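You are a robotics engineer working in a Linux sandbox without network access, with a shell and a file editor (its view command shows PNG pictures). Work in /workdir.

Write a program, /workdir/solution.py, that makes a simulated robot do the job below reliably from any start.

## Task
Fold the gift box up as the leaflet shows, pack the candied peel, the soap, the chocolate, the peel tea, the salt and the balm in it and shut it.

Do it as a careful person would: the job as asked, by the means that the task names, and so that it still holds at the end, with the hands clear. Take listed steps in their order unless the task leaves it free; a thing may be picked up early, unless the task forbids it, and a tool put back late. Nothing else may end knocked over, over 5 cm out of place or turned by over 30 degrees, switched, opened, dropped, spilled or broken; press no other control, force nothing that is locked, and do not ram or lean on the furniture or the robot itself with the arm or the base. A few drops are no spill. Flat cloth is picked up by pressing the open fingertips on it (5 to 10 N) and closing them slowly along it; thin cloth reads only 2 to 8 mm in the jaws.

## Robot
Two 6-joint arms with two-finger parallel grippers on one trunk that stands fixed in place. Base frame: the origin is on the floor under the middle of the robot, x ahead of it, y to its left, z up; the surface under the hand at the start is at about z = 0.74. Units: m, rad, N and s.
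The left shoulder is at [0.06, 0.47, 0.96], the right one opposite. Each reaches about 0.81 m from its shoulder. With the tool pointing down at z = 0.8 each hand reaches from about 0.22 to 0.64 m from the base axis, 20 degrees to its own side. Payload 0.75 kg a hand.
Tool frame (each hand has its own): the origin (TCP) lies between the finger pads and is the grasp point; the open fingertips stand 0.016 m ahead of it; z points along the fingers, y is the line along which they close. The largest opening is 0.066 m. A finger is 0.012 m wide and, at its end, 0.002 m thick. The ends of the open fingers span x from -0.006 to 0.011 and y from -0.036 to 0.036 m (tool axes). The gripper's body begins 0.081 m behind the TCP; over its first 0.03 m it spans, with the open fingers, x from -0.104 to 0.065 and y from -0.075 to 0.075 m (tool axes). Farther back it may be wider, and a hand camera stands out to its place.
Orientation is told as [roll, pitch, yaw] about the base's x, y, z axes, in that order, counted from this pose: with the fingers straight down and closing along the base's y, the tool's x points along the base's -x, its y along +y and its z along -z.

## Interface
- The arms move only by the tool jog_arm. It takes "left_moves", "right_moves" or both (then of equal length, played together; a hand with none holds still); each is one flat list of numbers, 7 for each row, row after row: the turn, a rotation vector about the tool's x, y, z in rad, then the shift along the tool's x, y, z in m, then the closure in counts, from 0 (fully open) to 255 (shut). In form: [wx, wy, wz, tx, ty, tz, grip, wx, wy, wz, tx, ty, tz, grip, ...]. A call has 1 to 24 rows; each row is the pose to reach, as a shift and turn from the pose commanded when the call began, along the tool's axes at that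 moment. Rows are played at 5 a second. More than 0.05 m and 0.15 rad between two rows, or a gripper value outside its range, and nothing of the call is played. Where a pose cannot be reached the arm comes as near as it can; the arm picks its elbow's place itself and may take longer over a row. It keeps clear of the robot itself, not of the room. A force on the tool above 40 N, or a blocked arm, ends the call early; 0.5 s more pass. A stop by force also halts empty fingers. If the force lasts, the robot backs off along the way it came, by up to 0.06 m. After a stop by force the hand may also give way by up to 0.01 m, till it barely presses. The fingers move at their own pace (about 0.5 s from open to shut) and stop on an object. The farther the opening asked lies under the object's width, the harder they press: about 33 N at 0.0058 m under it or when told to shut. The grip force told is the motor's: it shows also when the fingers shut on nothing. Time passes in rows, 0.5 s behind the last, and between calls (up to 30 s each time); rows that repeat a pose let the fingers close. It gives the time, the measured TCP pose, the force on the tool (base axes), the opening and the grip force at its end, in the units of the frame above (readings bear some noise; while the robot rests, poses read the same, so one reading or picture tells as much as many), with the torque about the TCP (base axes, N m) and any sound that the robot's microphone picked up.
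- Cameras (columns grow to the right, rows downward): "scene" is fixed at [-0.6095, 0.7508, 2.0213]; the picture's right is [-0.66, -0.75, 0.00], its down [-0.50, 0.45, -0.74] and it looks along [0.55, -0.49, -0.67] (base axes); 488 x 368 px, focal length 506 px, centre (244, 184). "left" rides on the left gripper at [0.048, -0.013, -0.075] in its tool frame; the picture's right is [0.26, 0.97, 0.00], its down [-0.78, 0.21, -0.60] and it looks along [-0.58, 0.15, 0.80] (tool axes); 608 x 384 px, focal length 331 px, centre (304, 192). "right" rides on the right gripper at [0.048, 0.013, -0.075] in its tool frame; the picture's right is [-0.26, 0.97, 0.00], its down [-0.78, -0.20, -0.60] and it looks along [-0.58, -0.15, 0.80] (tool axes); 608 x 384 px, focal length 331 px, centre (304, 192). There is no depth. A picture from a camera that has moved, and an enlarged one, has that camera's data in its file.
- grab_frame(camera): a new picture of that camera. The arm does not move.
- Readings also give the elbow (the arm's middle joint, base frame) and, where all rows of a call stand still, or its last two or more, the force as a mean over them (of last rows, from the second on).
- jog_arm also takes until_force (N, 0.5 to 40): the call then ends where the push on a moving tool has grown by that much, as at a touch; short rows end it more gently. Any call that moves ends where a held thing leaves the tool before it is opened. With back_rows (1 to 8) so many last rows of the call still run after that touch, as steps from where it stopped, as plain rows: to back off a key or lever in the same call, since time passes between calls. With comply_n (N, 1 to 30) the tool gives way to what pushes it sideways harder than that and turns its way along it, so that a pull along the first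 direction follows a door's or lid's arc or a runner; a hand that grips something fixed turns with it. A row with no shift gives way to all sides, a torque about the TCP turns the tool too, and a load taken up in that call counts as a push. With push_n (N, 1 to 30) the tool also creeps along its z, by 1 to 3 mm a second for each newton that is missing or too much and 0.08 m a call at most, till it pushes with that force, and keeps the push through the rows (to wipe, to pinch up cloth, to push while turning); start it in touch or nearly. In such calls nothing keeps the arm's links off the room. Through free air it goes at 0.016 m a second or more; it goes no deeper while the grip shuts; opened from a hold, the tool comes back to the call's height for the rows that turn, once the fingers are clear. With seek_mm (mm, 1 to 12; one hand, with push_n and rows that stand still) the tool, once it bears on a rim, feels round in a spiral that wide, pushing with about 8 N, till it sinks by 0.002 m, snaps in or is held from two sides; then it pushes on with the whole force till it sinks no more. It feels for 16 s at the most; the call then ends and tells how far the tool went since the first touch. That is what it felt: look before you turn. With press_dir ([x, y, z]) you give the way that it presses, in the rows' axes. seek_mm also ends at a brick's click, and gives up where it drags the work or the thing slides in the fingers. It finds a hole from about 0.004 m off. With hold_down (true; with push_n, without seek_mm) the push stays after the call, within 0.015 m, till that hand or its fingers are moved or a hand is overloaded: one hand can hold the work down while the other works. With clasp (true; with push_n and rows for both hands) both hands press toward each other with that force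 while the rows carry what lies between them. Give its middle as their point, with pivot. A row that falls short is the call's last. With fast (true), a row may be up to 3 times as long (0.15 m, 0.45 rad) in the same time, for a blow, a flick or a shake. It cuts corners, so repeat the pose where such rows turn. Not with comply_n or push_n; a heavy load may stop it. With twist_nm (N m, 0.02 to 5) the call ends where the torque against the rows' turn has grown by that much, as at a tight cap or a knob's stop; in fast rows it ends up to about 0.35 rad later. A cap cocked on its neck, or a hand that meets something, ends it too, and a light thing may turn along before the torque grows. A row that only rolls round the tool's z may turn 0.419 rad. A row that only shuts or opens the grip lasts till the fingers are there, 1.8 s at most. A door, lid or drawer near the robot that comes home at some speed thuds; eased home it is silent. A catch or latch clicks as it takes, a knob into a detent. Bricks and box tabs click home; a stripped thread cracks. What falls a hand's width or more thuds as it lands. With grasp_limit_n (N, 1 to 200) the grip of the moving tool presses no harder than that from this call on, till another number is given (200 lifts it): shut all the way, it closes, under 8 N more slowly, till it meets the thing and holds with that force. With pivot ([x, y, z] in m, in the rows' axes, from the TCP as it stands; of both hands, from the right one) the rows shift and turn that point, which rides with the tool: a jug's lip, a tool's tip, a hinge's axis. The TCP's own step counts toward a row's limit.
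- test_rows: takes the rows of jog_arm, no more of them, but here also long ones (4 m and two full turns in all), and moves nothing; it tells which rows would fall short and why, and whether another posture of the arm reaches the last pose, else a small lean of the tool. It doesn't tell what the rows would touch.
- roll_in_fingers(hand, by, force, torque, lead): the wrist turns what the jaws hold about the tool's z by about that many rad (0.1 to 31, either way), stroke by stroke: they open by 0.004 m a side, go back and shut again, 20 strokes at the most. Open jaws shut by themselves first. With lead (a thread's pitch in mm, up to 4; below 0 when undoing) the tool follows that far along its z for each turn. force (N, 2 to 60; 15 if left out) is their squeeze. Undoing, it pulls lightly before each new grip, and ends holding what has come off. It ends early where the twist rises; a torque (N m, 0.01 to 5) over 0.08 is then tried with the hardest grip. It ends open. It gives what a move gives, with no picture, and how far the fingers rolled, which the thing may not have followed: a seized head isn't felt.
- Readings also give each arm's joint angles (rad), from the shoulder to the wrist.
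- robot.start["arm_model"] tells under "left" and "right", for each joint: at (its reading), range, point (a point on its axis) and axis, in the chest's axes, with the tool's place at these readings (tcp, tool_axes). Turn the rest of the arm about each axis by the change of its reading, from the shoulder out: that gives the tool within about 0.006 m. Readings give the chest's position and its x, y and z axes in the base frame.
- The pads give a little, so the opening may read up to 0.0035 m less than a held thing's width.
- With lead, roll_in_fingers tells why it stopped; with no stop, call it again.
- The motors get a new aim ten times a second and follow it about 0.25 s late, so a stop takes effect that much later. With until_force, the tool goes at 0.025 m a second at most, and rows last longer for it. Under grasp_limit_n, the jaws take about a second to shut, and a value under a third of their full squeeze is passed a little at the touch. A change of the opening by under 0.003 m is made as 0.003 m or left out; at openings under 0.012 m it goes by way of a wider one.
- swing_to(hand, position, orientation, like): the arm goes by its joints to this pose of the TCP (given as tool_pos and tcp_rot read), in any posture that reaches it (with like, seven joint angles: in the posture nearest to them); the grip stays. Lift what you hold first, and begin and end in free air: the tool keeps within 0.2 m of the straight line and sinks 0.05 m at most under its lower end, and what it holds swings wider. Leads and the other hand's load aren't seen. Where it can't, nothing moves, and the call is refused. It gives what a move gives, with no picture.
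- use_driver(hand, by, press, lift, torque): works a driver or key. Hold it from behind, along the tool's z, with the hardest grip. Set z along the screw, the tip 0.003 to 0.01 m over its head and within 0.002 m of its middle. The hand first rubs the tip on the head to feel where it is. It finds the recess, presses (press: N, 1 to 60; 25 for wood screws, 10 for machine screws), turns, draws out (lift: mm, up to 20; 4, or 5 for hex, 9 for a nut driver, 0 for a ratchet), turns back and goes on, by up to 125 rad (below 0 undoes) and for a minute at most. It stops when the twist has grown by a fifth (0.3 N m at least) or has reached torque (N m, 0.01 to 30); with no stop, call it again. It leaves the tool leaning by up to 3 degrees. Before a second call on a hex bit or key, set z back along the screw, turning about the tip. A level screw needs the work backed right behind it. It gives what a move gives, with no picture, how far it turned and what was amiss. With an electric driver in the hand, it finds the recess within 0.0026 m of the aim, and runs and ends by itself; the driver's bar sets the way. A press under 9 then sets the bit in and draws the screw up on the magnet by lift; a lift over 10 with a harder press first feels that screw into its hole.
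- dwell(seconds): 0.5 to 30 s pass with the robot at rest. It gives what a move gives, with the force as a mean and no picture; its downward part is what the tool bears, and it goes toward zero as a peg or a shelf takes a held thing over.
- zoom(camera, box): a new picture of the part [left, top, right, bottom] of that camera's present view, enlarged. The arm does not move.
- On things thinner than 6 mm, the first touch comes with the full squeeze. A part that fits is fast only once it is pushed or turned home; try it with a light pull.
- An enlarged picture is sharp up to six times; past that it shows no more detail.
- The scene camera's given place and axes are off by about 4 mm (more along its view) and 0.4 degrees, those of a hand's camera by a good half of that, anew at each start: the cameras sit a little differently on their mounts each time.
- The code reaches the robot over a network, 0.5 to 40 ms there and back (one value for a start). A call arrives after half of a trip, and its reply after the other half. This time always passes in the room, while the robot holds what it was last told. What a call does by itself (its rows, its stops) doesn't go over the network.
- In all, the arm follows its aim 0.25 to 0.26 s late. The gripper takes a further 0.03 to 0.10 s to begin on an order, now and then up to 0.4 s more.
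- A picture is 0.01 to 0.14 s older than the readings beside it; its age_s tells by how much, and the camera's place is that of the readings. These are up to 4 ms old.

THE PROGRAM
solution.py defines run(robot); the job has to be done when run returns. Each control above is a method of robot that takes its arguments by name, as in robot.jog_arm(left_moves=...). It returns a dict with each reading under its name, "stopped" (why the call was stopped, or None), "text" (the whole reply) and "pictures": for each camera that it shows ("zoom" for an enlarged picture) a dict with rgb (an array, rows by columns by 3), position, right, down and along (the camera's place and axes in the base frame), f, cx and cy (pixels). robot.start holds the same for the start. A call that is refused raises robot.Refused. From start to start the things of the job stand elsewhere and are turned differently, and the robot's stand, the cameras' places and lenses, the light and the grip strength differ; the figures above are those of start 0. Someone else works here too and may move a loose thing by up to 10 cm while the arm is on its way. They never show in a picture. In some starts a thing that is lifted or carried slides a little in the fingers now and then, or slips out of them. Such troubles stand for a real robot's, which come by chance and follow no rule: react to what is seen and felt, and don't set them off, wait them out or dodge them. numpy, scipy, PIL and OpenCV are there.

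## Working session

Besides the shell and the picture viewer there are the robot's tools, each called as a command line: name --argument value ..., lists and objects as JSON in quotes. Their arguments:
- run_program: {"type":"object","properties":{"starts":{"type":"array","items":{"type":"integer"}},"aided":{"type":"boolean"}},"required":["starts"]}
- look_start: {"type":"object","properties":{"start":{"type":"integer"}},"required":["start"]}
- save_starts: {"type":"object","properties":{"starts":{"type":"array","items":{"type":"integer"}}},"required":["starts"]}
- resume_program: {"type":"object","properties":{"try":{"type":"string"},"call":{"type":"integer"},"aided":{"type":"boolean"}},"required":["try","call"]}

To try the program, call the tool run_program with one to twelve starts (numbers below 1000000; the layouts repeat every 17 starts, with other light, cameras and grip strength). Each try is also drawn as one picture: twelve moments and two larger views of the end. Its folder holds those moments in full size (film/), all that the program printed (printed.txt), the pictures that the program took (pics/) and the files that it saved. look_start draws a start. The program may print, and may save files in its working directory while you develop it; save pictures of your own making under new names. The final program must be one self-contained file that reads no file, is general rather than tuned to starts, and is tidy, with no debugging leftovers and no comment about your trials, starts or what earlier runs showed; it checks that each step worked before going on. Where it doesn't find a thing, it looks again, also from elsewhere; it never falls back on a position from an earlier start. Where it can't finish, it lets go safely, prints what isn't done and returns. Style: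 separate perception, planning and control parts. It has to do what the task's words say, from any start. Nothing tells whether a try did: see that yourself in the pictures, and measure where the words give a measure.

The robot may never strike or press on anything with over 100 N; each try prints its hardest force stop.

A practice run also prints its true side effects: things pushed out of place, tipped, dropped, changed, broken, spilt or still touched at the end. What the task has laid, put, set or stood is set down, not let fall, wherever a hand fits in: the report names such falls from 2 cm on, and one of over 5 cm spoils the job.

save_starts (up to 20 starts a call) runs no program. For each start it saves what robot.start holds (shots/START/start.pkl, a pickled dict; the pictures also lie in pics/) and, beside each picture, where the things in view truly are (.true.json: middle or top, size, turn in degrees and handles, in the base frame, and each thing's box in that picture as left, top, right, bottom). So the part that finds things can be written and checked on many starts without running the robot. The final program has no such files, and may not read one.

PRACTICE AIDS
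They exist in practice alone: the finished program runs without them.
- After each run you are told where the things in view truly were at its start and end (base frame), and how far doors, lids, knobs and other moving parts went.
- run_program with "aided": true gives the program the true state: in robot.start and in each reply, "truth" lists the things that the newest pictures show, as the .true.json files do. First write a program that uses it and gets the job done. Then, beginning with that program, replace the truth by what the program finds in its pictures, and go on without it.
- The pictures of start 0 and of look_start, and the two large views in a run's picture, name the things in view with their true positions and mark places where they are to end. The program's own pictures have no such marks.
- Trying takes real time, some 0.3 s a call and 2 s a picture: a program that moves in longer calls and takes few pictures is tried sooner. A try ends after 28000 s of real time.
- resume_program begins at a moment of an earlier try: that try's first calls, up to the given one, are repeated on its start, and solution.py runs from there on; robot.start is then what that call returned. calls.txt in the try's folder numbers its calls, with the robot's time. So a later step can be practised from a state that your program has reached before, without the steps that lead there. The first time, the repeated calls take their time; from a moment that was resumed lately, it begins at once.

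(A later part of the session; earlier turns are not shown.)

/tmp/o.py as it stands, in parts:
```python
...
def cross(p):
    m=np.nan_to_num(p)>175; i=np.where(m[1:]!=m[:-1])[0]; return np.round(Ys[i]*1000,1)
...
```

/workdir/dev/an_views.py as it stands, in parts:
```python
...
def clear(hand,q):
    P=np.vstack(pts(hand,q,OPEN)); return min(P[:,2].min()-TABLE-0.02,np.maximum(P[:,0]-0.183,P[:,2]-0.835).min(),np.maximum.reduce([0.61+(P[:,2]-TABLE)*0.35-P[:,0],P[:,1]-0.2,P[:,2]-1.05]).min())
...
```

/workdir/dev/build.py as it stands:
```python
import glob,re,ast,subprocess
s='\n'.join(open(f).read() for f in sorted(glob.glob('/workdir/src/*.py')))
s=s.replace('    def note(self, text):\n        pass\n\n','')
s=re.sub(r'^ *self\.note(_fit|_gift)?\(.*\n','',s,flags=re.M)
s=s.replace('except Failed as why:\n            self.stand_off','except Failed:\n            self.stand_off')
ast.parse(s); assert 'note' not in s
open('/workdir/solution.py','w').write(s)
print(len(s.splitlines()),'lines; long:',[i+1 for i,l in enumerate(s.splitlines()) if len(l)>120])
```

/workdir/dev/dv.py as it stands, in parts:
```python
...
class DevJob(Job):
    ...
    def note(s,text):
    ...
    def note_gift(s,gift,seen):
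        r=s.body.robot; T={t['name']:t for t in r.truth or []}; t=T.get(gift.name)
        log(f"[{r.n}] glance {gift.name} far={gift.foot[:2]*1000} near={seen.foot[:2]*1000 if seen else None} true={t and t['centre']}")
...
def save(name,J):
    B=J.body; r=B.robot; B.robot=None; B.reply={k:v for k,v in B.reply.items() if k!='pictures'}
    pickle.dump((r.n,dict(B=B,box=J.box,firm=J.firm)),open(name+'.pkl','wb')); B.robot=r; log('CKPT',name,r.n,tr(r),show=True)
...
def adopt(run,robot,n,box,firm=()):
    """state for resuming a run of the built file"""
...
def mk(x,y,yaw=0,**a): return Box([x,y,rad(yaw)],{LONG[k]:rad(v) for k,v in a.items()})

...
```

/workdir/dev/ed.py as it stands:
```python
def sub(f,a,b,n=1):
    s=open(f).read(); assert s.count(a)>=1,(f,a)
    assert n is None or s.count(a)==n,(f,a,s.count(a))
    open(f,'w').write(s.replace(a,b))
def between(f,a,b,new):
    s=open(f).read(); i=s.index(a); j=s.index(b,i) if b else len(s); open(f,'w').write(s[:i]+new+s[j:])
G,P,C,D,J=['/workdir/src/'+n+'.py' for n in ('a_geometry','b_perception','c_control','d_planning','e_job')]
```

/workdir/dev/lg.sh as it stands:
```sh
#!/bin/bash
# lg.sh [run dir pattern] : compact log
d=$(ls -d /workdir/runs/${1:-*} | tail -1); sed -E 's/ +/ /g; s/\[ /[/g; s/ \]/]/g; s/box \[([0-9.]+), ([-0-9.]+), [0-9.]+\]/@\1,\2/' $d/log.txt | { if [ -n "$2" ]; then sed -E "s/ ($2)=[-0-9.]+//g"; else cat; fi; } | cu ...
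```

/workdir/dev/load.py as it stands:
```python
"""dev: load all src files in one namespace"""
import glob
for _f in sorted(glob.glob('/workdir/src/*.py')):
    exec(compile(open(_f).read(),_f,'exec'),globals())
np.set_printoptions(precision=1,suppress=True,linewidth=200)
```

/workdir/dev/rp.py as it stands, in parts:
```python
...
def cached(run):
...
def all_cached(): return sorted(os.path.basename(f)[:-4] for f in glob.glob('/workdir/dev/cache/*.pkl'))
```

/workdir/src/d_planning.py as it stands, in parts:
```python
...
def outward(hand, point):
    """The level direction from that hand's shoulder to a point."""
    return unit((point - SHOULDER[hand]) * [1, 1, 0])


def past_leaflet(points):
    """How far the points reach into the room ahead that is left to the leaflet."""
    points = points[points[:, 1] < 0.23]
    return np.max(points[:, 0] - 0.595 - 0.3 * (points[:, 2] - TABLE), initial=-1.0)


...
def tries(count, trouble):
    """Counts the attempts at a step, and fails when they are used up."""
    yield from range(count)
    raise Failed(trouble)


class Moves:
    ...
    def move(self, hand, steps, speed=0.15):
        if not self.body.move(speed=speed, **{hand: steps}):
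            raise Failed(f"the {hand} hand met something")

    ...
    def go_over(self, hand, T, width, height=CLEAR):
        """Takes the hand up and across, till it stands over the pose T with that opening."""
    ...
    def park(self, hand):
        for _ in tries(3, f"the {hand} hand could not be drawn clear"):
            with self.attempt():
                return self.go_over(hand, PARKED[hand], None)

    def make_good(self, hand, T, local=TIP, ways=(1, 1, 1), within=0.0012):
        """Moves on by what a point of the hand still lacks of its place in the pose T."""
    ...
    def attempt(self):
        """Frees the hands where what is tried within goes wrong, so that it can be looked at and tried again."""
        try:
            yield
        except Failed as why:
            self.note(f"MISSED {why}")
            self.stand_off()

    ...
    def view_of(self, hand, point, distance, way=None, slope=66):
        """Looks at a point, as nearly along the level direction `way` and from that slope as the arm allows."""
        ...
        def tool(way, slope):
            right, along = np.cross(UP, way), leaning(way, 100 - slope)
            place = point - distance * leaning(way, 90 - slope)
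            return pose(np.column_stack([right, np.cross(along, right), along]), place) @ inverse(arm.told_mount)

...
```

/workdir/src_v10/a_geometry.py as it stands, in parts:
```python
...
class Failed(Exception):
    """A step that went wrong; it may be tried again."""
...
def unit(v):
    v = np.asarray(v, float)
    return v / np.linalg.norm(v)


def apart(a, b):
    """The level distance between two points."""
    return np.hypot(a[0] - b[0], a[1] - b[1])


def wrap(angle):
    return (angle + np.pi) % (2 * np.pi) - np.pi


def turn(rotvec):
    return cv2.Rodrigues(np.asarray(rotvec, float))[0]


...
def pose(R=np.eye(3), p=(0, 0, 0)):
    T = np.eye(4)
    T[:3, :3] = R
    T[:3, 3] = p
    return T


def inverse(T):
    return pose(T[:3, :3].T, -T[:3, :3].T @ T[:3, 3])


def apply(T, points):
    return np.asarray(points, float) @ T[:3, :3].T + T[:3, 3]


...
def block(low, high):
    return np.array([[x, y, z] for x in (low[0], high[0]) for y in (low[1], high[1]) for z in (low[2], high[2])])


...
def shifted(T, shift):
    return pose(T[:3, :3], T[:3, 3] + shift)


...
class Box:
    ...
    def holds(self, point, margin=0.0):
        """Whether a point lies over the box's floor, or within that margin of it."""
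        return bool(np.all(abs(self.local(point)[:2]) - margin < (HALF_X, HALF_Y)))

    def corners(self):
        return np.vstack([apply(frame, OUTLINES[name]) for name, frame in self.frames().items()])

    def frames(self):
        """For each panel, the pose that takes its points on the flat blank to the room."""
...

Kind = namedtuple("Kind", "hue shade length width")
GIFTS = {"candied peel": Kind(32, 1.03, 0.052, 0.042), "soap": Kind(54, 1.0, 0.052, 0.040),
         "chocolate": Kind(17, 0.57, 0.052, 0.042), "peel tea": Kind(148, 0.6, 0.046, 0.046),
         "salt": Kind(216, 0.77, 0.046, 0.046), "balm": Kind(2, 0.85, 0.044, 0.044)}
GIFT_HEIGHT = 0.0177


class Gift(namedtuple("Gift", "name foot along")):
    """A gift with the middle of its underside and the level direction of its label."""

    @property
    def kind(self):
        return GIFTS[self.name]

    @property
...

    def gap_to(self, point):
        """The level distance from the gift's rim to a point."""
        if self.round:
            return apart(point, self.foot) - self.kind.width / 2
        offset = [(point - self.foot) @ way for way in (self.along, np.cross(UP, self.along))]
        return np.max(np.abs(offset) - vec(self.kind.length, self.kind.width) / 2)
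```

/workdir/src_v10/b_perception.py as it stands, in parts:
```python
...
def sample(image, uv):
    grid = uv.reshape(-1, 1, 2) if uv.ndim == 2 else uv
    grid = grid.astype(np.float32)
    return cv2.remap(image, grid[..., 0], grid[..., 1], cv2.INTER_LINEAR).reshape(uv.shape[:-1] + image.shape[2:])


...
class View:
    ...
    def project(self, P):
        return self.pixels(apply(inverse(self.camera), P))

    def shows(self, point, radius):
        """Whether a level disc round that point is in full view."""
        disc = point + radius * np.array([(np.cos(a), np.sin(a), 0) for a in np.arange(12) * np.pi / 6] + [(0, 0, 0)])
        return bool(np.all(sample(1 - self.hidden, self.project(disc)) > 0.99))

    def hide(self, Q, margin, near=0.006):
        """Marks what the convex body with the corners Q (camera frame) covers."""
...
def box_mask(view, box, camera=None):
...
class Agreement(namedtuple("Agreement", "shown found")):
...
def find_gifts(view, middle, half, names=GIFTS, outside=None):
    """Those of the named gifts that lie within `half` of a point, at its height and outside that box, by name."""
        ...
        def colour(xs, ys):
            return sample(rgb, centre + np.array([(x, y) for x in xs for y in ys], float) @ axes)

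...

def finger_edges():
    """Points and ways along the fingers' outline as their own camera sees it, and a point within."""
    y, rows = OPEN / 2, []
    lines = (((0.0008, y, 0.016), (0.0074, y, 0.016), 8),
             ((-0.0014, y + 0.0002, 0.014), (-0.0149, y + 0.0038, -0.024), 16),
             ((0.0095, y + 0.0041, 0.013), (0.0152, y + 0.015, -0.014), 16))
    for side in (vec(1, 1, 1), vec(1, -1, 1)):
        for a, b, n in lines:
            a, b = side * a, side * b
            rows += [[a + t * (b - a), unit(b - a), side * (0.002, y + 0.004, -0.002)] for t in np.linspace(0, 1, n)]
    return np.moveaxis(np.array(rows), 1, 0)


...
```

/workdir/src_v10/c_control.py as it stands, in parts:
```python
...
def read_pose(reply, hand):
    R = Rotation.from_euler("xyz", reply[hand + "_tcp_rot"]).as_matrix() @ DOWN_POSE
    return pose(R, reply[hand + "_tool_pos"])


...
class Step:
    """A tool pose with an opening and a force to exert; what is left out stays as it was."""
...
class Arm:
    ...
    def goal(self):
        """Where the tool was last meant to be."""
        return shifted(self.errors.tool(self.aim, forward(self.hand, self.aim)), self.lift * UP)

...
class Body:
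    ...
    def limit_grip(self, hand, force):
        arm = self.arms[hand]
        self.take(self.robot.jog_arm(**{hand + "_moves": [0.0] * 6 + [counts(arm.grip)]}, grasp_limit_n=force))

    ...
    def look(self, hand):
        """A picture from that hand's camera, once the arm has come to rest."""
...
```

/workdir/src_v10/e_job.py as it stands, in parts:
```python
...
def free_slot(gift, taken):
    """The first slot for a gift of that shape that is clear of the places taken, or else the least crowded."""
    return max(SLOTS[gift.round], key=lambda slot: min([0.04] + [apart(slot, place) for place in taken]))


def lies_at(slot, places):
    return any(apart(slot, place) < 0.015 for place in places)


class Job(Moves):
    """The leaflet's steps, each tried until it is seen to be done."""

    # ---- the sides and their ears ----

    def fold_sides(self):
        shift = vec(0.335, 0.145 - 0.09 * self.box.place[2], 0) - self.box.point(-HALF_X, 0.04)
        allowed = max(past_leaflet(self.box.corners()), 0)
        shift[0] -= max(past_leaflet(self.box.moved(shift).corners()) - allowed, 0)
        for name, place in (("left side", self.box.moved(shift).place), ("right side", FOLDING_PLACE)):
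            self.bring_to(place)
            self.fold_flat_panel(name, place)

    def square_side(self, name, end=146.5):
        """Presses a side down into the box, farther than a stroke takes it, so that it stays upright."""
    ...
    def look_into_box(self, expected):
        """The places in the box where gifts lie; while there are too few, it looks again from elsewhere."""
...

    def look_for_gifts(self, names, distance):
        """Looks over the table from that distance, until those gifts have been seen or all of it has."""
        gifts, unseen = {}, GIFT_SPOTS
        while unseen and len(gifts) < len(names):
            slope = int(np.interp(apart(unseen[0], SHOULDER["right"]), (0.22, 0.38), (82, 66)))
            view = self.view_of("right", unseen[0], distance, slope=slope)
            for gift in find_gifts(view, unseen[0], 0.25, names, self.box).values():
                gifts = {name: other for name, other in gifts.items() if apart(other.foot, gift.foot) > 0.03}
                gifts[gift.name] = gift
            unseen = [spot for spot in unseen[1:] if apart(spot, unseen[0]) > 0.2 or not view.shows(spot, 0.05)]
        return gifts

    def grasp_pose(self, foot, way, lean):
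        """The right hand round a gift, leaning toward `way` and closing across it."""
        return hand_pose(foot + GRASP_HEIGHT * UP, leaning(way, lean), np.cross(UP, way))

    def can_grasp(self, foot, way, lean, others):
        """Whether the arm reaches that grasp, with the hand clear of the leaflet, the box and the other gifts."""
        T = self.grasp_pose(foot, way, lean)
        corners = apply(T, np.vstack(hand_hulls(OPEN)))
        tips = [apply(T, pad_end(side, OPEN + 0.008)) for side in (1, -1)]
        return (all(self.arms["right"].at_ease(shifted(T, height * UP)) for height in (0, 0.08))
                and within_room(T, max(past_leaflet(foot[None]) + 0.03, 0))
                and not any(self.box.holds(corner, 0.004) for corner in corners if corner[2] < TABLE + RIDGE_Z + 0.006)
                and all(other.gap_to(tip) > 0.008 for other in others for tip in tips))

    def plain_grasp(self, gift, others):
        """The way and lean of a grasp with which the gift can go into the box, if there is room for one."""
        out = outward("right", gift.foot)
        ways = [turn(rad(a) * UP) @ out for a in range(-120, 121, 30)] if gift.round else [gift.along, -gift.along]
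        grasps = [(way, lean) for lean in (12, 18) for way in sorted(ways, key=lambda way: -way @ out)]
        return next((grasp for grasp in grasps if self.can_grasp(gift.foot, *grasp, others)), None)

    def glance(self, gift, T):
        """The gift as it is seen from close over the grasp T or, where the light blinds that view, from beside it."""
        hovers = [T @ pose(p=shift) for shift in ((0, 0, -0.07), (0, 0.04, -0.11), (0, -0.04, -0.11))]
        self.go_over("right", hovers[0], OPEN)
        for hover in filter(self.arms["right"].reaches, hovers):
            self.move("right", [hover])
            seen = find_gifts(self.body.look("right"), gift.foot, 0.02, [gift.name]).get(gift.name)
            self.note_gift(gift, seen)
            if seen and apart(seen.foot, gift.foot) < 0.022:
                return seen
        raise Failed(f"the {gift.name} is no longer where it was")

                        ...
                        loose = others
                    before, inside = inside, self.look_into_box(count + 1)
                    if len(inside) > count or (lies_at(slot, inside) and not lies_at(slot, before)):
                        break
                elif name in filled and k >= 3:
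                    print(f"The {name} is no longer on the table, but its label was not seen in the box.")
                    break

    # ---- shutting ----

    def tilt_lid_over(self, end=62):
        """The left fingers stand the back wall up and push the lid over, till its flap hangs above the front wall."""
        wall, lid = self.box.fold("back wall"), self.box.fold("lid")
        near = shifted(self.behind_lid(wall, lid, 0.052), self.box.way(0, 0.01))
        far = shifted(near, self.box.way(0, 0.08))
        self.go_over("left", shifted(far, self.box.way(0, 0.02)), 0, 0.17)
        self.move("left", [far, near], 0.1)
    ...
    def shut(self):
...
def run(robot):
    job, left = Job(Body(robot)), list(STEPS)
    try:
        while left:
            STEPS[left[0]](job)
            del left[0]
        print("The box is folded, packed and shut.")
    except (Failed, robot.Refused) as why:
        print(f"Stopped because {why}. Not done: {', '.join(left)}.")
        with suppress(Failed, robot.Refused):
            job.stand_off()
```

```bash
cd /workdir; cat > solution.py <<'E'
import sys; sys.path.insert(0,'/workdir/dev')
from dv import *
def run(robot):
    s=robot.start; print({k:s[k] for k in s if k.startswith('right') or k in('stopped','heard')})
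    r=robot.grab_frame(camera='right'); print([t for t in r['truth'] if t['name'] in ('candied peel','salt')])
    for k in range(4):
        r=robot.jog_arm(right_moves=[0.0]*6+[255.0])
        print(r['clock'],r['stopped'],r.get('heard'),r['right_grip_width'],r['right_gripper_force'],r['right_tool_pos'])
        r=robot.grab_frame(camera='right'); print([t for t in r['truth'] if t['name']=='candied peel'])
E
```

```text
(no output)
```

resume_program --try "124_start7026" --call 892 --aided true

```text
start 7026: the program ran to its end; ended at 1499 s after 9 calls; force stops 0; side effects: none; picture: runs/126_start7026/film.png
truly, at the start (base frame, m): gift box middle [0.437, 0.055, 0.741], turned -17.0 degrees; candied peel middle [0.417, -0.326, 0.749], turned -83.0 degrees; gift box inside top [0.437, 0.056, 0.743], turned -17.0 degrees; soap middle [0.416, -0.241, 0.749], turned -87.0 degrees; chocolate middle [0.527, -0.213, 0.748], turned -124.0 degrees; salt middle [0.482, -0.343, 0.749], turned -89.0 degrees; balm middle [0.474, -0.428, 0.748], turned -95.0 degrees; gift box left front ear middle [0.286, -0.011, 0.741], turned to -0.0 degrees (shut 90.0, open 0.0); gift box left side middle [0.318, 0.092, 0.741], turned to 0.0 degrees (shut 90.0, open 0.0); gift box front wall middle [0.404, -0.049, 0.741], turned to -0.0 degrees (shut 90.0, open 0.0); gift box wall top middle [0.395, -0.079, 0.741], turned to -0.0 degrees (shut 90.0, open 0.0); gift box inner wall middle [0.386, -0.108, 0.741], turned to -0.0 degrees (shut 90.0, open 0.0); gift box left back ear middle [0.351, 0.195, 0.741], turned to 0.0 degrees (shut 90.0, open 0.0); gift box right front ear middle [0.523, -0.085, 0.741], turned to -0.0 degrees (shut 90.0, open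 0.0); gift box back wall middle [0.469, 0.159, 0.741], turned to -0.0 degrees (shut 90.0, open 0.0); gift box right side middle [0.555, 0.018, 0.741], turned to 0.0 degrees (shut 90.0, open 0.0)
truly, at the end (base frame, m): gift box middle [0.361, -0.013, 0.741], turned 0.0 degrees; candied peel middle [0.369, -0.326, 0.761], turned -90.0 degrees; gift box inside top [0.361, -0.011, 0.743], turned 0.0 degrees; soap middle [0.416, -0.241, 0.749], turned -87.0 degrees; peel tea middle [0.304, -0.327, 0.749], turned -110.0 degrees; salt middle [0.482, -0.343, 0.749], turned -89.0 degrees; balm middle [0.474, -0.428, 0.748], turned -95.0 degrees; gift box lid flap middle [0.359, 0.192, 0.922], turned to 59.3 degrees (shut 90.0, open 0.0); gift box right front ear middle [0.429, -0.091, 0.769], turned to 89.6 degrees (shut 90.0, open 0.0); gift box front wall middle [0.362, -0.095, 0.769], turned to 89.5 degrees (shut 90.0, open 0.0); gift box wall top middle [0.362, -0.092, 0.796], turned to 91.5 degrees (shut 90.0, open 0.0); gift box inner wall middle [0.362, -0.088, 0.769], turned to 87.8 degrees (shut 90.0, open 0.0); gift box lid middle [0.36, 0.155, 0.84], turned to 10.2 degrees (shut 90.0, open 0.0); gift box left front ear middle [0.294, -0.092, 0.769], turned to 89.6 degrees (shut 90.0, open 0.0); gift box left lid wing middle [0.268, 0.139, 0.856], turned to 91.6 degrees (shut 90.0, open 0.0); gift box right lid wing middle [0.451, 0.141, 0.856], turned to 92.6 degrees (shut 90.0, open 0.0)
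truly, parts that move: gift box left front ear turns from 90 (shut) to 0 (open) degrees: -0 at the start, -27.8 to 155.3 on the way, 89.6 at the end; gift box left side turns from 90 (shut) to 0 (open) degrees: 0 at the start, 0 to 147.6 on the way, 89.6 at the end; gift box front wall turns from 90 (shut) to 0 (open) degrees: -0 at the start, -4.2 to 90.5 on the way, 89.5 at the end; gift box wall top turns from 90 (shut) to 0 (open) degrees: -0 at the start, -0.2 to 93.4 on the way, 91.5 at the end; gift box inner wall turns from 90 (shut) to 0 (open) degrees: -0 at the start, -0 to 134.9 on the way, 87.8 at the end; gift box left back ear turns from 90 (shut) to 0 (open) degrees: 0 at the start, -27.8 to 154.9 on the way, 90 at the end; gift box right front ear turns from 90 (shut) to 0 (open) degrees: -0 at the start, -39.6 to 151.6 on the way, 89.6 at the end; gift box back wall turns from 90 (shut) to 0 (open) degrees: -0 at the start, -0.7 to 90.5 on the way, 42.8 at the end
{'stopped': None, 'right_tool_pos': [0.42, -0.3286, 0.7648], 'right_tcp_rot': [-0.028, -0.248, 1.651], 'right_ft_force': [2.7, 1.6, -0.9], 'right_ft_torque': [0.01, 0.06, -0.01], 'right_grip_width': 0.0659, 'right_gripper_force': 0.2, 'right_joint angles': [0.251, 0.478, 0.0, 2.023, 0.424, 0.611, -1.744], 'right_elbow': [0.245, -0.423, 1.1989], "right joints allow a turn about the tool's z of": [4.712, -1.222]}
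[{'name': 'candied peel', 'centre': [0.363, -0.326, 0.763], 'size': [0.052, 0.042, 0.018], 'yaw': -90.0, 'tilt': 74, 'foot_top_z': [0.74, 0.785]}, {'name': 'salt', 'centre': [0.482, -0.343, 0.749], 'size': [0.046, 0.046, 0.018], 'yaw': -89.0, 'tilt': 0, 'foot_top_z': [0.74, 0.758]}]
1496.5 None None 0.0 19.2 [0.42, -0.3296, 0.7644]
[{'name': 'candied peel', 'centre': [0.369, -0.326, 0.761], 'size': [0.052, 0.042, 0.018], 'yaw': -90.0, 'tilt': 90, 'foot_top_z': [0.74, 0.782]}]
1497.3 None None 0.0 19.0 [0.42, -0.3296, 0.7644]
[{'name': 'candied peel', 'centre': [0.369, -0.326, 0.761], 'size': [0.052, 0.042, 0.018], 'yaw': -90.0, 'tilt': 90, 'foot_top_z': [0.74, 0.782]}]
1498.1 None None 0.0 19.3 [0.42, -0.3296, 0.7644]
[{'name': 'candied peel', 'centre': [0.369, -0.326, 0.761], 'size': [0.052, 0.042, 0.018], 'yaw': -90.0, 'tilt': 90, 'foot_top_z': [0.74, 0.782]}]
1498.8 None None 0.0 18.7 [0.42, -0.3296, 0.7644]
[{'name': 'candied peel', 'centre': [0.369, -0.326, 0.761], 'size': [0.052, 0.042, 0.018], 'yaw': -90.0, 'tilt': 90, 'foot_top_z': [0.74, 0.782]}]
```

```bash
cd /workdir/dev; cat /tmp/mk.log | wc -l; cat > an_col.py <<'E'
from rp import *
import sys
cv2.setNumThreads(1)
R={n:[] for n in GIFTS}; L=[]; TB=[]
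for run in all_cached()[::2]:
    view,fs,c=cached(run)
    fs=[f for f in fs if 'right' in f][4:9]
    for f in fs:
        v=view(f)
        if v.camera[2,3]<0.95: continue
        G=find_gifts(v,vec(0.45,-0.3,TABLE),0.2)
        rgb=cv2.GaussianBlur(v.rgb.astype(np.float32),(0,0),1)*np.float32([1,np.exp(v.cast/2),np.exp(v.cast)])
        hsv=cv2.cvtColor(rgb+4,cv2.COLOR_RGB2HSV)
        for n,g in G.items():
            ac=np.cross(UP,g.along)
            P=np.array([g.foot+GIFT_HEIGHT*UP+a*g.along+s*0.015*ac for a in (-0.01,0.01) for s in (1,-1)])
            R[n].append(np.median(sample(hsv,v.project(P)),axis=0))
        P=np.array([(x,y,TABLE) for x in np.arange(0.28,0.58,0.02) for y in np.arange(-0.5,-0.14,0.02)]); uv=v.project(P)
        ok=sample(1-v.hidden,uv)>0.99
        if ok.sum()>50: TB.append(np.percentile(sample(hsv,uv)[ok][:,1],[50,75]))
np.set_printoptions(precision=2,suppress=True)
for n,r in R.items():
    r=np.array(r); r[:,0]=(r[:,0]+60)%360-60; print(n,len(r),GIFTS[n].hue,*[np.percentile(r[:,i],[0,5,50,95,100]) for i in range(3)])
print(np.percentile(TB,[0,50,95,100],axis=0))
E
python3 an_col.py
```

```text
23
candied peel 74 32 [27.01 27.15 28.86 34.45 36.98] [0.56 0.72 0.81 0.9  0.93] [122.91 143.06 198.79 256.62 258.45]
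soap 92 54 [44.25 45.7  49.61 60.11 62.31] [0.33 0.4  0.66 0.72 0.75] [146.59 187.49 232.1  258.61 264.26]
chocolate 94 17 [14.79 17.91 20.8  23.56 24.24] [0.39 0.41 0.48 0.57 0.59] [ 92.23  99.77 131.96 172.15 193.61]
peel tea 66 148 [127.9  129.17 135.13 140.43 143.12] [0.3  0.33 0.37 0.41 0.43] [ 57.86  69.31  91.18 143.77 168.44]
salt 74 216 [210.4  211.07 212.77 217.5  220.  ] [0.36 0.44 0.56 0.62 0.65] [ 85.65  91.07 129.3  197.05 210.53]
balm 40 2 [1.57 2.92 4.34 7.22 7.55] [0.55 0.57 0.64 0.7  0.71] [102.54 110.93 179.76 244.37 247.33]
[[0.02 0.03]
 [0.03 0.05]
 [0.07 0.09]
 [0.12 0.13]]
```

```bash
cd /workdir/dev; cat > e11.py <<'E'
from ed import *
between(G,'Kind = namedtuple("Kind"','GIFTS = {','''class Kind(namedtuple("Kind", "hue shade length width")):
    """A gift's colour, its brightness against its label, and its size."""

    @property
    def shape(self):
        """Its corner points about its middle, as it lies flat."""
        disc = [(np.cos(a), np.sin(a), z) for a in np.arange(16) * np.pi / 8 for z in (-1, 1)]
        return (disc if self.length == self.width else block([-1] * 3, [1] * 3)) * vec(*self[2:], GIFT_HEIGHT) / 2


''')
sub(G,'''GIFT_HEIGHT = 0.0177


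class Gift(namedtuple("Gift", "name foot along")):
    """A gift with the middle of its underside and the level direction of its label."""
''','''GIFT_HEIGHT = 0.0177
LABEL_UP, ON_EDGE, LABEL_DOWN = range(3)


class Gift(namedtuple("Gift", "name foot along stance", defaults=[LABEL_UP])):
    """A gift with the middle of its underside and the level direction of its label.

    On its edge, `along` is the way that its label faces, and `foot` is that of a flat gift gripped at the same height.
    """
''')
sub(G,'''    def gap_to(self, point):''','''    def corners(self):
        return self.foot + GIFT_HEIGHT / 2 * UP + self.kind.shape @ [self.along, np.cross(UP, self.along), UP]

    def gap_to(self, point):''')
sub(P,'''    def shows(self, point, radius):''','''    def point_at(self, uv, height):
        """The points at that height which those pixels show."""
        rays = (uv - self.centre) / self.f @ self.camera[:3, :2].T + self.camera[:3, 2]
        return self.camera[:3, 3] + rays * (height - self.camera[2, 3]) / np.minimum(rays[..., 2:], -1e-3)

    def shows(self, point, radius):''')
sub(P,'''def finger_edges():''','''def colour_mask(view, name, box, others):
    """Where a view shows the colour of that gift, apart from the box and the other gifts."""
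    for other in others:
        view.hide(apply(inverse(view.camera), other.corners()), 3)
    rgb = cv2.GaussianBlur(np.float32(view.rgb * np.exp(view.cast * vec(0, 0.5, 1))), (0, 0), 1.0)
    hue, tint, _ = cv2.split(cv2.cvtColor(rgb + 6, cv2.COLOR_RGB2HSV))
    free = view.hidden + cv2.dilate(box_mask(view, box), np.ones((9, 9))) == 0
    mask = np.uint8((abs(wrap(rad(hue - GIFTS[name].hue))) < rad(25)) & (tint > 0.24) & free)
    return cv2.morphologyEx(mask, cv2.MORPH_OPEN, np.ones((5, 5)))


def colour_spots(view, name, box, others):
    """The spots on the table where a view shows something of about that gift's colour and size."""
    _, _, stats, centres = cv2.connectedComponentsWithStats(colour_mask(view, name, box, others))
    for area, point in zip(stats[1:, cv2.CC_STAT_AREA], view.point_at(centres[1:], TABLE + GIFT_HEIGHT)):
        if 0.0005 < area * (apply(inverse(view.camera), point)[2] / view.f) ** 2 < 0.005 and point[0] > TABLE_EDGE:
            yield point - GIFT_HEIGHT * UP


def overlap(outline, pixels):
    """The share that a convex outline has in common with the one round those pixels."""
    other = cv2.convexHull(np.float32(pixels))
    common = cv2.intersectConvexConvex(outline, other)[0]
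    return common / (cv2.contourArea(outline) + cv2.contourArea(other) - common)


def label_side(views, masks, middle, across):
    """The way that a gift on its edge faces: of the two ways `across` it, the one on which it lacks its colour."""
    patch, vote = np.array(list(product((-3, 0, 3), repeat=2))), 0
    for view, mask in zip(views, masks):
        facing = across @ unit(view.camera[:3, 3] - middle)
        uv = view.project(middle + np.sign(facing) * GIFT_HEIGHT / 2 * across)
        vote += facing * (0.5 - sample(np.float32(mask), uv + patch).mean())
    return across if vote > 0 else -across


def fit_stray(views, name, spot, box, others):
    """The gift at that spot which does not show its label from above, if a stance of it fits its outlines."""
    masks, outlines = [colour_mask(view, name, box, others) for view in views], []
    for view, mask in zip(views, masks):
        pixels = np.argwhere(mask)[:, ::-1]
        pixels = pixels[apart(view.point_at(pixels, TABLE + GIFT_HEIGHT).T, spot) < 0.06]
        if len(pixels) < 300:
            return None
        outlines.append(cv2.convexHull(np.float32(pixels)))
    centres, fits = [vec(m["m10"], m["m01"]) / m["m00"] for m in map(cv2.moments, outlines)], []
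    for axes, yaw in product(((0, 1, 2), (2, 0, 1), (2, 1, 0)), rad(np.arange(0, 180, 3))):
        R = turn(yaw * UP)
        shape = GIFTS[name].shape[:, axes] @ R.T
        middle = np.mean([view.point_at(uv, TABLE + shape[:, 2].max()) for view, uv in zip(views, centres)], axis=0)
        share = np.mean([overlap(outline, view.project(middle + shape)) for view, outline in zip(views, outlines)])
        fits.append((share, middle, R[:, 0]))
    share, middle, along = max(fits, key=lambda fit: fit[0])
    if share < 0.7:
        return None
    if middle[2] < TABLE + GIFT_HEIGHT:
        return Gift(name, middle - GIFT_HEIGHT / 2 * UP, along, LABEL_DOWN)
    return Gift(name, middle - 0.7 * GIFT_HEIGHT * UP, label_side(views, masks, middle, along), ON_EDGE)


def finger_edges():''')

between(J,'    def look_for_gifts(self, names, distance):','    def grasp_pose(','''    def look_for_gifts(self, names, distance):
        """Looks over the table from that distance, until those gifts have been seen or all of it has."""
        gifts, unseen, views = {}, GIFT_SPOTS, []
        while unseen and len(gifts) < len(names):
            slope = int(np.interp(apart(unseen[0], SHOULDER["right"]), (0.22, 0.38), (82, 66)))
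            view = self.view_of("right", unseen[0], distance, slope=slope)
            views.append(view)
            for gift in find_gifts(view, unseen[0], 0.25, names, self.box).values():
                gifts = {name: other for name, other in gifts.items() if apart(other.foot, gift.foot) > 0.03}
                gifts[gift.name] = gift
            unseen = [spot for spot in unseen[1:] if apart(spot, unseen[0]) > 0.2 or not view.shows(spot, 0.05)]
        return gifts if names[0] in gifts else gifts | self.look_for_stray(names[0], views, gifts.values())

    def look_for_stray(self, name, views, others):
        """Looks closer wherever those views show a gift's colour, in case it has tumbled and hides its label."""
        tried = []
        for spot in (spot for view in views for spot in colour_spots(view, name, self.box, others)):
            beside = spot[1] < self.box.place[1] and not self.box.holds(spot) and past_leaflet(spot[None]) < 0.02
            if beside and all(apart(spot, other) > 0.04 for other in tried):
                tried.append(spot)
                if gift := self.examine(name, spot, others):
                    return {name: gift}
        return {}

    def examine(self, name, spot, others):
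        """That gift, whichever way up it is, if close looks from two sides show it at that spot."""
        views = [self.view_of("right", spot, 0.26, turn(rad(a) * UP) @ outward("right", spot)) for a in (-50, 50)]
        labelled = {gift.name: gift for view in views for gift in find_gifts(view, spot, 0.03).values()
                    if apart(gift.foot, spot) < 0.027}
        gift = labelled.get(name) if labelled else fit_stray(views, name, spot, self.box, others)
        self.note(f"examined {name} {spot} {gift}")
        return gift

''')
between(J,'    def glance(self, gift, T):','    # ---- shutting ----','''    def sight(self, gift, within):
        """The gift, if its label is now seen that near to where it was; one that shows no label is taken on trust."""
        if gift.stance != LABEL_UP:
            return gift
        seen = find_gifts(self.body.look("right"), gift.foot, 0.02, [gift.name]).get(gift.name)
        self.note_gift(gift, seen)
        return seen if seen and apart(seen.foot, gift.foot) < within else None

    def glance(self, gift, T):
        """The gift as it is seen from over the grasp T or, where the light blinds that view, from beside it."""
        hovers = [T @ pose(p=shift) for shift in ((0, 0, -0.07), (0, 0.04, -0.11), (0, -0.04, -0.11))]
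        self.go_over("right", hovers[0], OPEN)
        for hover in filter(self.arms["right"].reaches, hovers):
            self.move("right", [hover])
            if seen := self.sight(gift, 0.022):
                return seen
        raise Failed(f"the {gift.name} is no longer where it was")

    def hover(self, T, speed):
        self.move("right", [shifted(T, HOVER * UP)], speed)
        self.make_good("right", shifted(T, HOVER * UP))

    def lower(self, speed):
        """The hovering right hand comes down; tells whether nothing lay in its way."""
        arm = self.arms["right"]
        self.move("right", [shifted(arm.goal, -HOVER * UP)], speed)
        return arm.tool[2, 3] < arm.goal[2, 3] + 0.008

    def close_in(self, gift, way, lean):
        """Hovers over a gift and gives the pose that grips it; starts over where a last look from there misses it."""
        for _ in range(2):
            gift = self.glance(gift, self.grasp_pose(gift.foot, way, lean))
            if not gift.round:
                way = max((turn(rad(a) * UP) @ gift.along for a in range(0, 360, 90)), key=way.dot)
            T = self.grasp_pose(gift.foot, way, lean)
            self.hover(T, 0.1)
            if self.sight(gift, 0.005):
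                break
        return T

    def pick(self, gift, way, lean):
        """Grips a gift and tells how high the fingertips are over its foot."""
        arm = self.arms["right"]
        self.body.limit_grip("right", GRASP_FORCE)
        T = self.close_in(gift, way, lean)
        if not self.lower(0.05):
            raise Failed(f"the fingers came down on the {gift.name}")
        self.make_good("right", T)
        self.move("right", [Step(width=0)] * 9)
        self.note("  picked")
        if not gift.kind.width - 0.005 < arm.width < gift.kind.length + 0.003:
            raise Failed(f"the {gift.name} is not in the fingers")
        return apply(arm.tool, TIP)[2] - gift.foot[2]

    def set_down(self, foot, way, lean, height, over):
        """Carries the held gift at the height `over`, sets it down and lets it go."""
        arm = self.arms["right"]
        T = shifted(self.grasp_pose(foot, way, lean), (height - GRASP_HEIGHT - 0.0005) * UP)
        self.go_over("right", T, None, over)
        self.hover(T, 0.08)
        if not self.holds_gift():
            raise Failed("the gift slipped out of the fingers")
        if self.lower(0.04):
            self.make_good("right", T, ways=(0, 0, 1))
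        self.note("  down")
        self.move("right", [Step(width=min(arm.width + 0.007, OPEN))] * 5)
        self.move("right", [shifted(arm.goal, 0.02 * UP)], 0.05)

    def holds_gift(self):
        return self.arms["right"].grip == 0 and self.arms["right"].width > 0.03

    def transfer(self, gift, grasp, foot, new_grasp, over):
        """Takes a gift to another place; where the way there is barred, it goes back to its old one."""
        height = self.pick(gift, *grasp)
        try:
            self.set_down(foot, *new_grasp, height, over)
        finally:
            if self.holds_gift():
                self.set_down(gift.foot, *grasp, height, over)

    def fetch(self, gift, others, handlings):
        """Takes a gift to a free spot near by, by the first of those ways with a first and a last lean that can."""
        spots = [vec(x, y, gift.foot[2]) for x in np.arange(0.34, 0.53, 0.03) for y in np.arange(-0.48, -0.17, 0.03)]
        spots = [spot for spot in sorted(spots, key=lambda spot: apart(spot, gift.foot) + apart(spot, (0.43, -0.3)))
                 if all(apart(spot, other.foot) > 0.08 for other in others)]
        for way, lean, new_lean in (how for how in handlings if self.can_grasp(gift.foot, *how[:2], others)):
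            for spot, R in product(spots, [turn(rad(a) * UP) for a in (0, 40, -40, 80, -80)]):
                there = gift._replace(foot=spot, along=R @ gift.along)
                if self.can_grasp(spot, R @ way, new_lean, others) and self.plain_grasp(there, others):
                    self.note(f"fetch {way} {lean} {new_lean} {spot} {R @ way}")
                    self.transfer(gift, (way, lean), spot, (R @ way, new_lean), spot[2] + 0.06 - TABLE)
                    return there
        raise Failed(f"the {gift.name} is out of reach")

    def lay_flat(self, gift, others):
        """Sets a gift that stands on its edge down aslant, so that it sinks on its back or else on its label."""
        handlings = [(face * side * gift.along, *leans[::side])
                     for face in (1, -1) for leans in ((0, 42), (-16, 26)) for side in (1, -1)]
        spot = self.fetch(gift, others, handlings).foot
        laid = self.examine(gift.name, vec(*spot[:2], TABLE), others)
        if not laid or laid.stance == ON_EDGE:
            raise Failed(f"the {gift.name} would not lie flat")
        return laid

    def stow(self, gift, others, slot):
        """Takes a gift to that slot of the box; one that lies far out or hemmed in goes by way of a free spot."""
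        if gift.stance == ON_EDGE:
            gift = self.lay_flat(gift, others)
        if not self.plain_grasp(gift, others):
            ways = [turn(rad(a) * UP) @ gift.along for a in range(0, 360, 30 if gift.round else 90)]
            ways.sort(key=outward("right", gift.foot).dot, reverse=True)
            gift = self.fetch(gift, others, [(way, lean, lean) for lean in (12, 18, 24, 28, 34, 40, 0) for way in ways])
        way, lean = self.plain_grasp(gift, others)
        self.transfer(gift, (way, lean), self.box.point(*slot, CARD / 2), (self.box.way(1, 0), lean), 0.095)
        return gift

    def pack(self):
        """A gift is packed once its label is seen in the box or, if that is underneath, once it is set down there."""
        self.park("left")
        loose, filled, inside = {}, {}, self.look_into_box(0)
        for count, name in enumerate(GIFTS):
            for k in tries(9, f"the {name} could not be packed"):
                if name not in loose:
                    loose = self.look_for_gifts(list(GIFTS)[count:] if k < 4 else [name], (0.38, 0.3, 0.43)[k % 3])
                if name in loose:
                    others, loose = loose, {}
                    gift = others.pop(name)
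                    filled.pop(name, None)
                    slot = filled[name] = free_slot(gift, [*inside, *filled.values()])
                    with self.attempt():
                        gift, loose = self.stow(gift, others.values(), slot), others
                        if gift.stance == LABEL_DOWN:
                            break
                    before, inside = inside, self.look_into_box(count + 1)
                    if len(inside) > count or (lies_at(slot, inside) and not lies_at(slot, before)):
                        break
                elif name in filled and k >= 3:
                    self.missing.append(name)
                    break
        if len(inside) == len(GIFTS):
            self.missing.clear()

''')
sub(J,'''    """The leaflet's steps, each tried until it is seen to be done."""
''','''    """The leaflet's steps, each tried until it is seen to be done."""

    def __init__(self, body):
        super().__init__(body)
        self.missing = []
''')
sub(J,'''        print("The box is folded, packed and shut.")
''','''        print("The box is folded and shut." if job.missing else "The box is folded, packed and shut.")
''')
s=open(J).read()
s+='''    for name in job.missing:
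        print(f"Perhaps not done: packing the {name}, which was seen neither in the box nor on the table.")
'''
open(J,'w').write(s)
E
python3 e11.py; cd ..; python3 dev/build.py; cat > solution.py <<'E'
import sys; sys.path.insert(0,'/workdir/dev')
from dv import *
def run(robot):
    box=mk(0.361,-0.013,0,LS=89,RS=89,LFE=90,RFE=90,LBE=88,RBE=88,FW=90,WT=88,IW=92,BW=43,LID=10,LW=91,RW=92,FLAP=59)
    robot.jog_arm(right_moves=[0.0]*6+[255.0])
    R=read_pose(robot.start,'right')[:3,:3]; up=R.T@UP
    robot.jog_arm(right_moves=[float(v) for k in range(1,5) for v in (0,0,0,*(up*0.025*k),255)])
    J=adopt('124_start7026',robot,892,box,(*FRONT,*TRAY)); r=J.body.robot
    J.park('right'); save('edge',J)
    J.pack(); save('pack',J); print(J.missing)
E
```

```text
2208 lines; long: []
```

resume_program --try "124_start7026" --call 892 --aided true

```text
start 7026: the program ran to its end; ended at 1855 s after 303 calls; force stops 0; side effects: none; picture: runs/127_start7026/film.png
truly, at the start (base frame, m): gift box middle [0.437, 0.055, 0.741], turned -17.0 degrees; candied peel middle [0.417, -0.326, 0.749], turned -83.0 degrees; gift box inside top [0.437, 0.056, 0.743], turned -17.0 degrees; soap middle [0.416, -0.241, 0.749], turned -87.0 degrees; chocolate middle [0.527, -0.213, 0.748], turned -124.0 degrees; salt middle [0.482, -0.343, 0.749], turned -89.0 degrees; balm middle [0.474, -0.428, 0.748], turned -95.0 degrees; gift box left front ear middle [0.286, -0.011, 0.741], turned to -0.0 degrees (shut 90.0, open 0.0); gift box left side middle [0.318, 0.092, 0.741], turned to 0.0 degrees (shut 90.0, open 0.0); gift box front wall middle [0.404, -0.049, 0.741], turned to -0.0 degrees (shut 90.0, open 0.0); gift box wall top middle [0.395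, -0.079, 0.741], turned to -0.0 degrees (shut 90.0, open 0.0); gift box inner wall middle [0.386, -0.108, 0.741], turned to -0.0 degrees (shut 90.0, open 0.0); gift box left back ear middle [0.351, 0.195, 0.741], turned to 0.0 degrees (shut 90.0, open 0.0); gift box right front ear middle [0.523, -0.085, 0.741], turned to -0.0 degrees (shut 90.0, open 0.0); gift box back wall middle [0.469, 0.159, 0.741], turned to -0.0 degrees (shut 90.0, open 0.0); gift box right side middle [0.555, 0.018, 0.741], turned to 0.0 degrees (shut 90.0, open 0.0)
truly, at the end (base frame, m): gift box middle [0.359, -0.013, 0.741], turned 0.0 degrees; candied peel middle [0.418, -0.04, 0.752], turned 1.0 degrees; gift box inside top [0.359, -0.011, 0.743], turned 0.0 degrees; soap middle [0.304, -0.041, 0.752], turned -178.0 degrees; chocolate middle [0.366, 0.021, 0.751], turned 180.0 degrees; peel tea middle [0.417, 0.017, 0.752], turned -136.0 degrees; salt middle [0.306, 0.015, 0.752], turned -105.0 degrees; balm middle [0.362, -0.038, 0.751], turned -100.0 degrees; gift box wall top middle [0.359, -0.091, 0.796], turned to 91.5 degrees (shut 90.0, open 0.0); gift box lid flap middle [0.361, 0.199, 0.918], turned to 59.3 degrees (shut 90.0, open 0.0); gift box inner wall middle [0.359, -0.087, 0.769], turned to 87.8 degrees (shut 90.0, open 0.0); gift box front wall middle [0.359, -0.095, 0.769], turned to 89.5 degrees (shut 90.0, open 0.0); gift box left side middle [0.263, -0.012, 0.769], turned to 89.4 degrees (shut 90.0, open 0.0); gift box left back ear middle [0.293, 0.068, 0.769], turned to 85.9 degrees (shut 90.0, open 0.0); gift box lid middle [0.361, 0.159, 0.837], turned to 9.8 degrees (shut 90.0, open 0.0); gift box right side middle [0.456, -0.014, 0.769], turned to 89.6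 degrees (shut 90.0, open 0.0)
truly, parts that move: gift box left front ear turns from 90 (shut) to 0 (open) degrees: -0 at the start, -0 to -0 on the way, -0 at the end; gift box left side turns from 90 (shut) to 0 (open) degrees: 0 at the start, 0 to 89.6 on the way, 89.4 at the end; gift box front wall turns from 90 (shut) to 0 (open) degrees: -0 at the start, -0 to 89.5 on the way, 89.5 at the end; gift box wall top turns from 90 (shut) to 0 (open) degrees: -0 at the start, -0 to 91.5 on the way, 91.5 at the end; gift box inner wall turns from 90 (shut) to 0 (open) degrees: -0 at the start, -0 to 87.8 on the way, 87.8 at the end; gift box left back ear turns from 90 (shut) to 0 (open) degrees: 0 at the start, 0 to 90 on the way, 85.9 at the end; gift box right front ear turns from 90 (shut) to 0 (open) degrees: -0 at the start, -0 to -0 on the way, -0 at the end; gift box back wall turns from 90 (shut) to 0 (open) degrees: -0 at the start, -0 to 42.8 on the way, 41.3 at the end
[]
```

```bash
cd /workdir; dev/lg.sh '127_*' | grep -v "down:"; ls runs/127_start7026/pics/*.png | sort -V | xargs -n1 basename | tr '\n' ' '
```

```text
CKPT edge 897 @0.361,-0.013 y0 t0 RS=89.6 LS=89.6 RBE=90 LBE=90 LID=10.2 RW=92.6 LW=91.6 FLAP=59.3
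[902] packed []: (361.1,-19.8,-0.1) RS=89 LS=89 RBE=89 LBE=88 RFE=90 LFE=90 FW=90 WT=88 IW=92 BW=43 LID=9 RW=93 LW=91 FLAP=59 sh=0.94 | @0.361,-0.013 y0 t0 RS=89.6 LS=89.6 LBE=90 FW=89.5 WT=91.5 IW=87.8 LW=91.6 FLAP=59.3
[956] examined candied peel [0.4 -0.3 0.7] Gift(name='candied peel', foot=array([0.4, -0.3, 0.7]), along=array([1., 0., 0.]), stance=1): (361.1,-19.8,-0.1) RS=89 LS=89 RBE=89 LBE=88 RFE=90 LFE=90 FW=90 WT=88 IW=92 BW=43 LID=9 RW=9
[956] fetch [1. 0. 0.] 0 42 [0.4 -0.4 0.7] [0.8 -0.6 0.]: (361.1,-19.8,-0.1) RS=89 LS=89 RBE=89 LBE=88 RFE=90 LFE=90 FW=90 WT=88 IW=92 BW=43 LID=9 RW=93 LW=91 FLAP=59 sh=0.94 | @0.361,-0.013 y0 t0 RS=89.6 LS=89.6 LBE=90 FW=89.5 WT
[968] picked: R w=51.5 sq=5 F=3 e=[0.3 1.7 -1.9] | 
[986] examined candied peel [0.4 -0.4 0.7] Gift(name='candied peel', foot=array([0.4, -0.4, 0.7]), along=array([0.6, 0.8, 0.]), stance=0): (361.1,-19.8,-0.1) RS=89 LS=89 RBE=89 LBE=88 RFE=90 LFE=90 FW=90 WT=88 IW=92 BW=43 LID=9 RW
[992] glance candied peel far=[353.5 -376.5] near=[354.8 -374.4] true=[0.36, -0.371, 0.749]
[997] glance candied peel far=[354.8 -374.4] near=[356. -373.5] true=[0.36, -0.371, 0.749]
[1003] picked: R w=41.3 sq=6 F=6 e=[-1.2 0.6 -0.6] | 
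[1013] packed [('cand', [58.0, -27.0])]: (360.9,-20.3,-0.2) RS=89 LS=89 RBE=90 LBE=88 RFE=90 LFE=90 FW=90 WT=88 IW=92 BW=44 LID=9 RW=94 LW=91 FLAP=59 sh=0.91 | @0.361,-0.014 y0 t0 RS=89.6 LS=89.6 LBE=90 FW=89.5 WT=91.5 IW=87.8 LW=
[1018] glance soap far=[412.7 -249.4] near=[411.4 -249.3] true=[0.416, -0.241, 0.749]
[1021] glance soap far=[411.4 -249.3] near=[411.2 -249.2] true=[0.416, -0.241, 0.749]
[1026] picked: R w=39.8 sq=5 F=4 e=[1.1 1.2 0.5] | 
[1036] packed [('cand', [57.0, -26.0]), ('soap', [-55.0, -23.0])]: (361.0,-20.8,-0.0) RS=89 LS=89 RBE=90 LBE=88 RFE=90 LFE=90 FW=90 WT=88 IW=92 BW=44 LID=9 RW=94 LW=91 FLAP=59 sh=0.95 | @0.361,-0.014 y1 t0 RS=89.6 LS=89.6 LBE=90 F
[1041] glance chocolate far=[522.5 -221.6] near=[520.7 -224.2] true=[0.527, -0.213, 0.748]
[1048] glance chocolate far=[520.7 -224.2] near=[521.4 -221.9] true=[0.527, -0.213, 0.748]
[1051] picked: R w=42.1 sq=3 F=2 e=[-0.5 0.4 -1.1] | 
[1069] packed [('cand', [57.0, -26.0]), ('choc', [7.0, 34.0]), ('soap', [-52.0, -21.0])]: (360.9,-20.7,0.0) RS=89 LS=89 RBE=91 LBE=88 RFE=90 LFE=90 FW=90 WT=88 IW=92 BW=44 LID=9 RW=95 LW=91 FLAP=59 sh=0.92 | @0.361,-0.014 y1 t0 LS
[1074] glance peel tea far=[298. -331.8] near=[298. -331.] true=[0.304, -0.327, 0.749]
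[1078] glance peel tea far=[298. -331.] near=[297.6 -330.7] true=[0.304, -0.327, 0.749]
[1082] picked: R w=45.2 sq=4 F=3 e=[-0.4 1.1 -0.6] | 
 STOP 1084 stopped in row 10 (right hand): the held thing left the tool; the commanded pose is now th
 SOUND 1084 thud
[1087] MISSED the gift slipped out of the fingers: (360.9,-20.7,0.0) RS=89 LS=89 RBE=91 LBE=88 RFE=90 LFE=90 FW=90 WT=88 IW=92 BW=44 LID=9 RW=95 LW=91 FLAP=59 sh=0.92 | @0.361,-0.014 y1 t0 RS=89.6 LS=89.6 LBE=90 LID=10.1 LW=91.6 F
[1094] packed [('cand', [58.0, -26.0]), ('choc', [6.0, 35.0]), ('soap', [-55.0, -23.0])]: (361.0,-20.9,0.0) RS=89 LS=89 RBE=91 LBE=88 RFE=90 LFE=90 FW=90 WT=88 IW=92 BW=44 LID=9 RW=95 LW=91 FLAP=59 sh=0.91 | @0.361,-0.014 y1 t0 LS
[1097] packed [('cand', [59.0, -27.0]), ('choc', [7.0, 35.0]), ('soap', [-55.0, -23.0])]: (361.0,-20.9,0.0) RS=89 LS=89 RBE=91 LBE=88 RFE=90 LFE=90 FW=90 WT=88 IW=92 BW=44 LID=9 RW=95 LW=91 FLAP=59 sh=0.91 | @0.361,-0.014 y1 t0 LS
[1100] packed [('cand', [59.0, -26.0]), ('choc', [6.0, 36.0]), ('soap', [-53.0, -22.0])]: (361.0,-20.9,0.0) RS=89 LS=89 RBE=91 LBE=88 RFE=90 LFE=90 FW=90 WT=88 IW=92 BW=44 LID=9 RW=95 LW=91 FLAP=59 sh=0.91 | @0.361,-0.014 y1 t0 LS
[1111] glance peel tea far=[406.1 -155.7] near=[405.6 -155.1] true=[0.41, -0.149, 0.749]
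[1118] glance peel tea far=[405.6 -155.1] near=[405.2 -155.2] true=[0.41, -0.149, 0.749]
[1120] picked: R w=45.2 sq=3 F=5 e=[1.5 -0.4 -1.6] | 
[1130] packed [('choc', [6.0, 35.0]), ('soap', [-53.0, -22.0]), ('peel', [56.0, 31.0])]: (360.7,-21.1,0.1) RS=89 LS=89 RBE=91 LBE=88 RFE=90 LFE=90 FW=90 WT=88 IW=92 BW=45 LID=9 RW=95 LW=91 FLAP=59 sh=0.94 | @0.361,-0.014 y1 t0 RS=
[1133] packed [('cand', [58.0, -28.0]), ('choc', [7.0, 35.0]), ('soap', [-53.0, -22.0]), ('peel', [57.0, 32.0])]: (360.7,-21.1,0.1) RS=89 LS=89 RBE=91 LBE=88 RFE=90 LFE=90 FW=90 WT=88 IW=92 BW=45 LID=9 RW=95 LW=91 FLAP=59 sh=0.94 
[1138] glance salt far=[474.9 -349.6] near=[475. -349.9] true=[0.482, -0.343, 0.749]
[1142] glance salt far=[475. -349.9] near=None true=[0.482, -0.343, 0.749]
[1147] glance salt far=[475. -349.9] near=[475.5 -350.7] true=[0.482, -0.343, 0.749]
[1152] glance salt far=[475.5 -350.7] near=None true=[0.482, -0.343, 0.749]
[1154] picked: R w=45.2 sq=5 F=4 e=[-1.6 -0.3 -3.1] | 
[1164] packed [('salt', [-55.0, 28.0]), ('choc', [7.0, 34.0]), ('soap', [-51.0, -25.0]), ('peel', [57.0, 31.0])]: (359.1,-18.5,-1.1) RS=89 LS=89 RBE=91 LBE=88 RFE=90 LFE=90 FW=90 WT=88 IW=92 BW=44 LID=9 RW=96 LW=91 FLAP=59 sh=0.93
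[1167] packed [('cand', [59.0, -28.0]), ('salt', [-55.0, 28.0]), ('choc', [7.0, 35.0]), ('peel', [57.0, 32.0]), ('soap', [-53.0, -25.0])]: (359.1,-18.5,-1.1) RS=89 LS=89 RBE=91 LBE=88 RFE=90 LFE=90 FW=90 WT=88 IW=92 BW=44 LID=9 RW
[1172] glance balm far=[465. -434.6] near=[464.6 -434.6] true=[0.474, -0.428, 0.748]
[1175] glance balm far=[464.6 -434.6] near=[464.4 -434.6] true=[0.474, -0.428, 0.748]
[1179] picked: R w=43.3 sq=5 F=5 e=[0.8 0.2 0.1] | 
[1193] packed [('salt', [-55.0, 28.0]), ('cand', [58.0, -26.0]), ('balm', [1.0, -24.0]), ('choc', [7.0, 34.0]), ('peel', [57.0, 31.0]), ('soap', [-55.0, -27.0])]: (359.1,-19.3,-1.0) RS=89 LS=89 RBE=91 LBE=88 RFE=90 LFE=90 FW=90 WT
CKPT pack 1193 @0.359,-0.013 y0 t0 RS=89.6 LS=89.4 LBE=85.9 FW=89.5 WT=91.5 IW=87.8 LID=9.8 FLAP=59.3
961_left.png 962_right.png 969_right.png 972_right.png 975_right.png 978_right.png 981_right.png 984_right.png 987_right.png 990_right.png 993_right.png 996_right.png 999_right.png 1002_right.png 1005_right.png 1008_right.png 1011_right.png 1014_right.png 1017_right.png 1020_right.png 1024_right.png 1051_right.png 1054_right.png 1060_right.png 1065_right.png 1081_right.png 1086_right.png 1089_right.png 1105_right.png 1110_right.png 1117_right.png 1138_right.png 1143_right.png 1147_right.png 1164_right.png 1167_right.png 1170_right.png 1173_right.png 1176_right.png 1181_right.png 1188_right.png 1200_right.png 1203_right.png 1208_right.png 1212_right.png 1217_right.png 1222_right.png 1234_right.png 1237_right.png 1242_right.png 1245_right.png 1264_right.png 
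```

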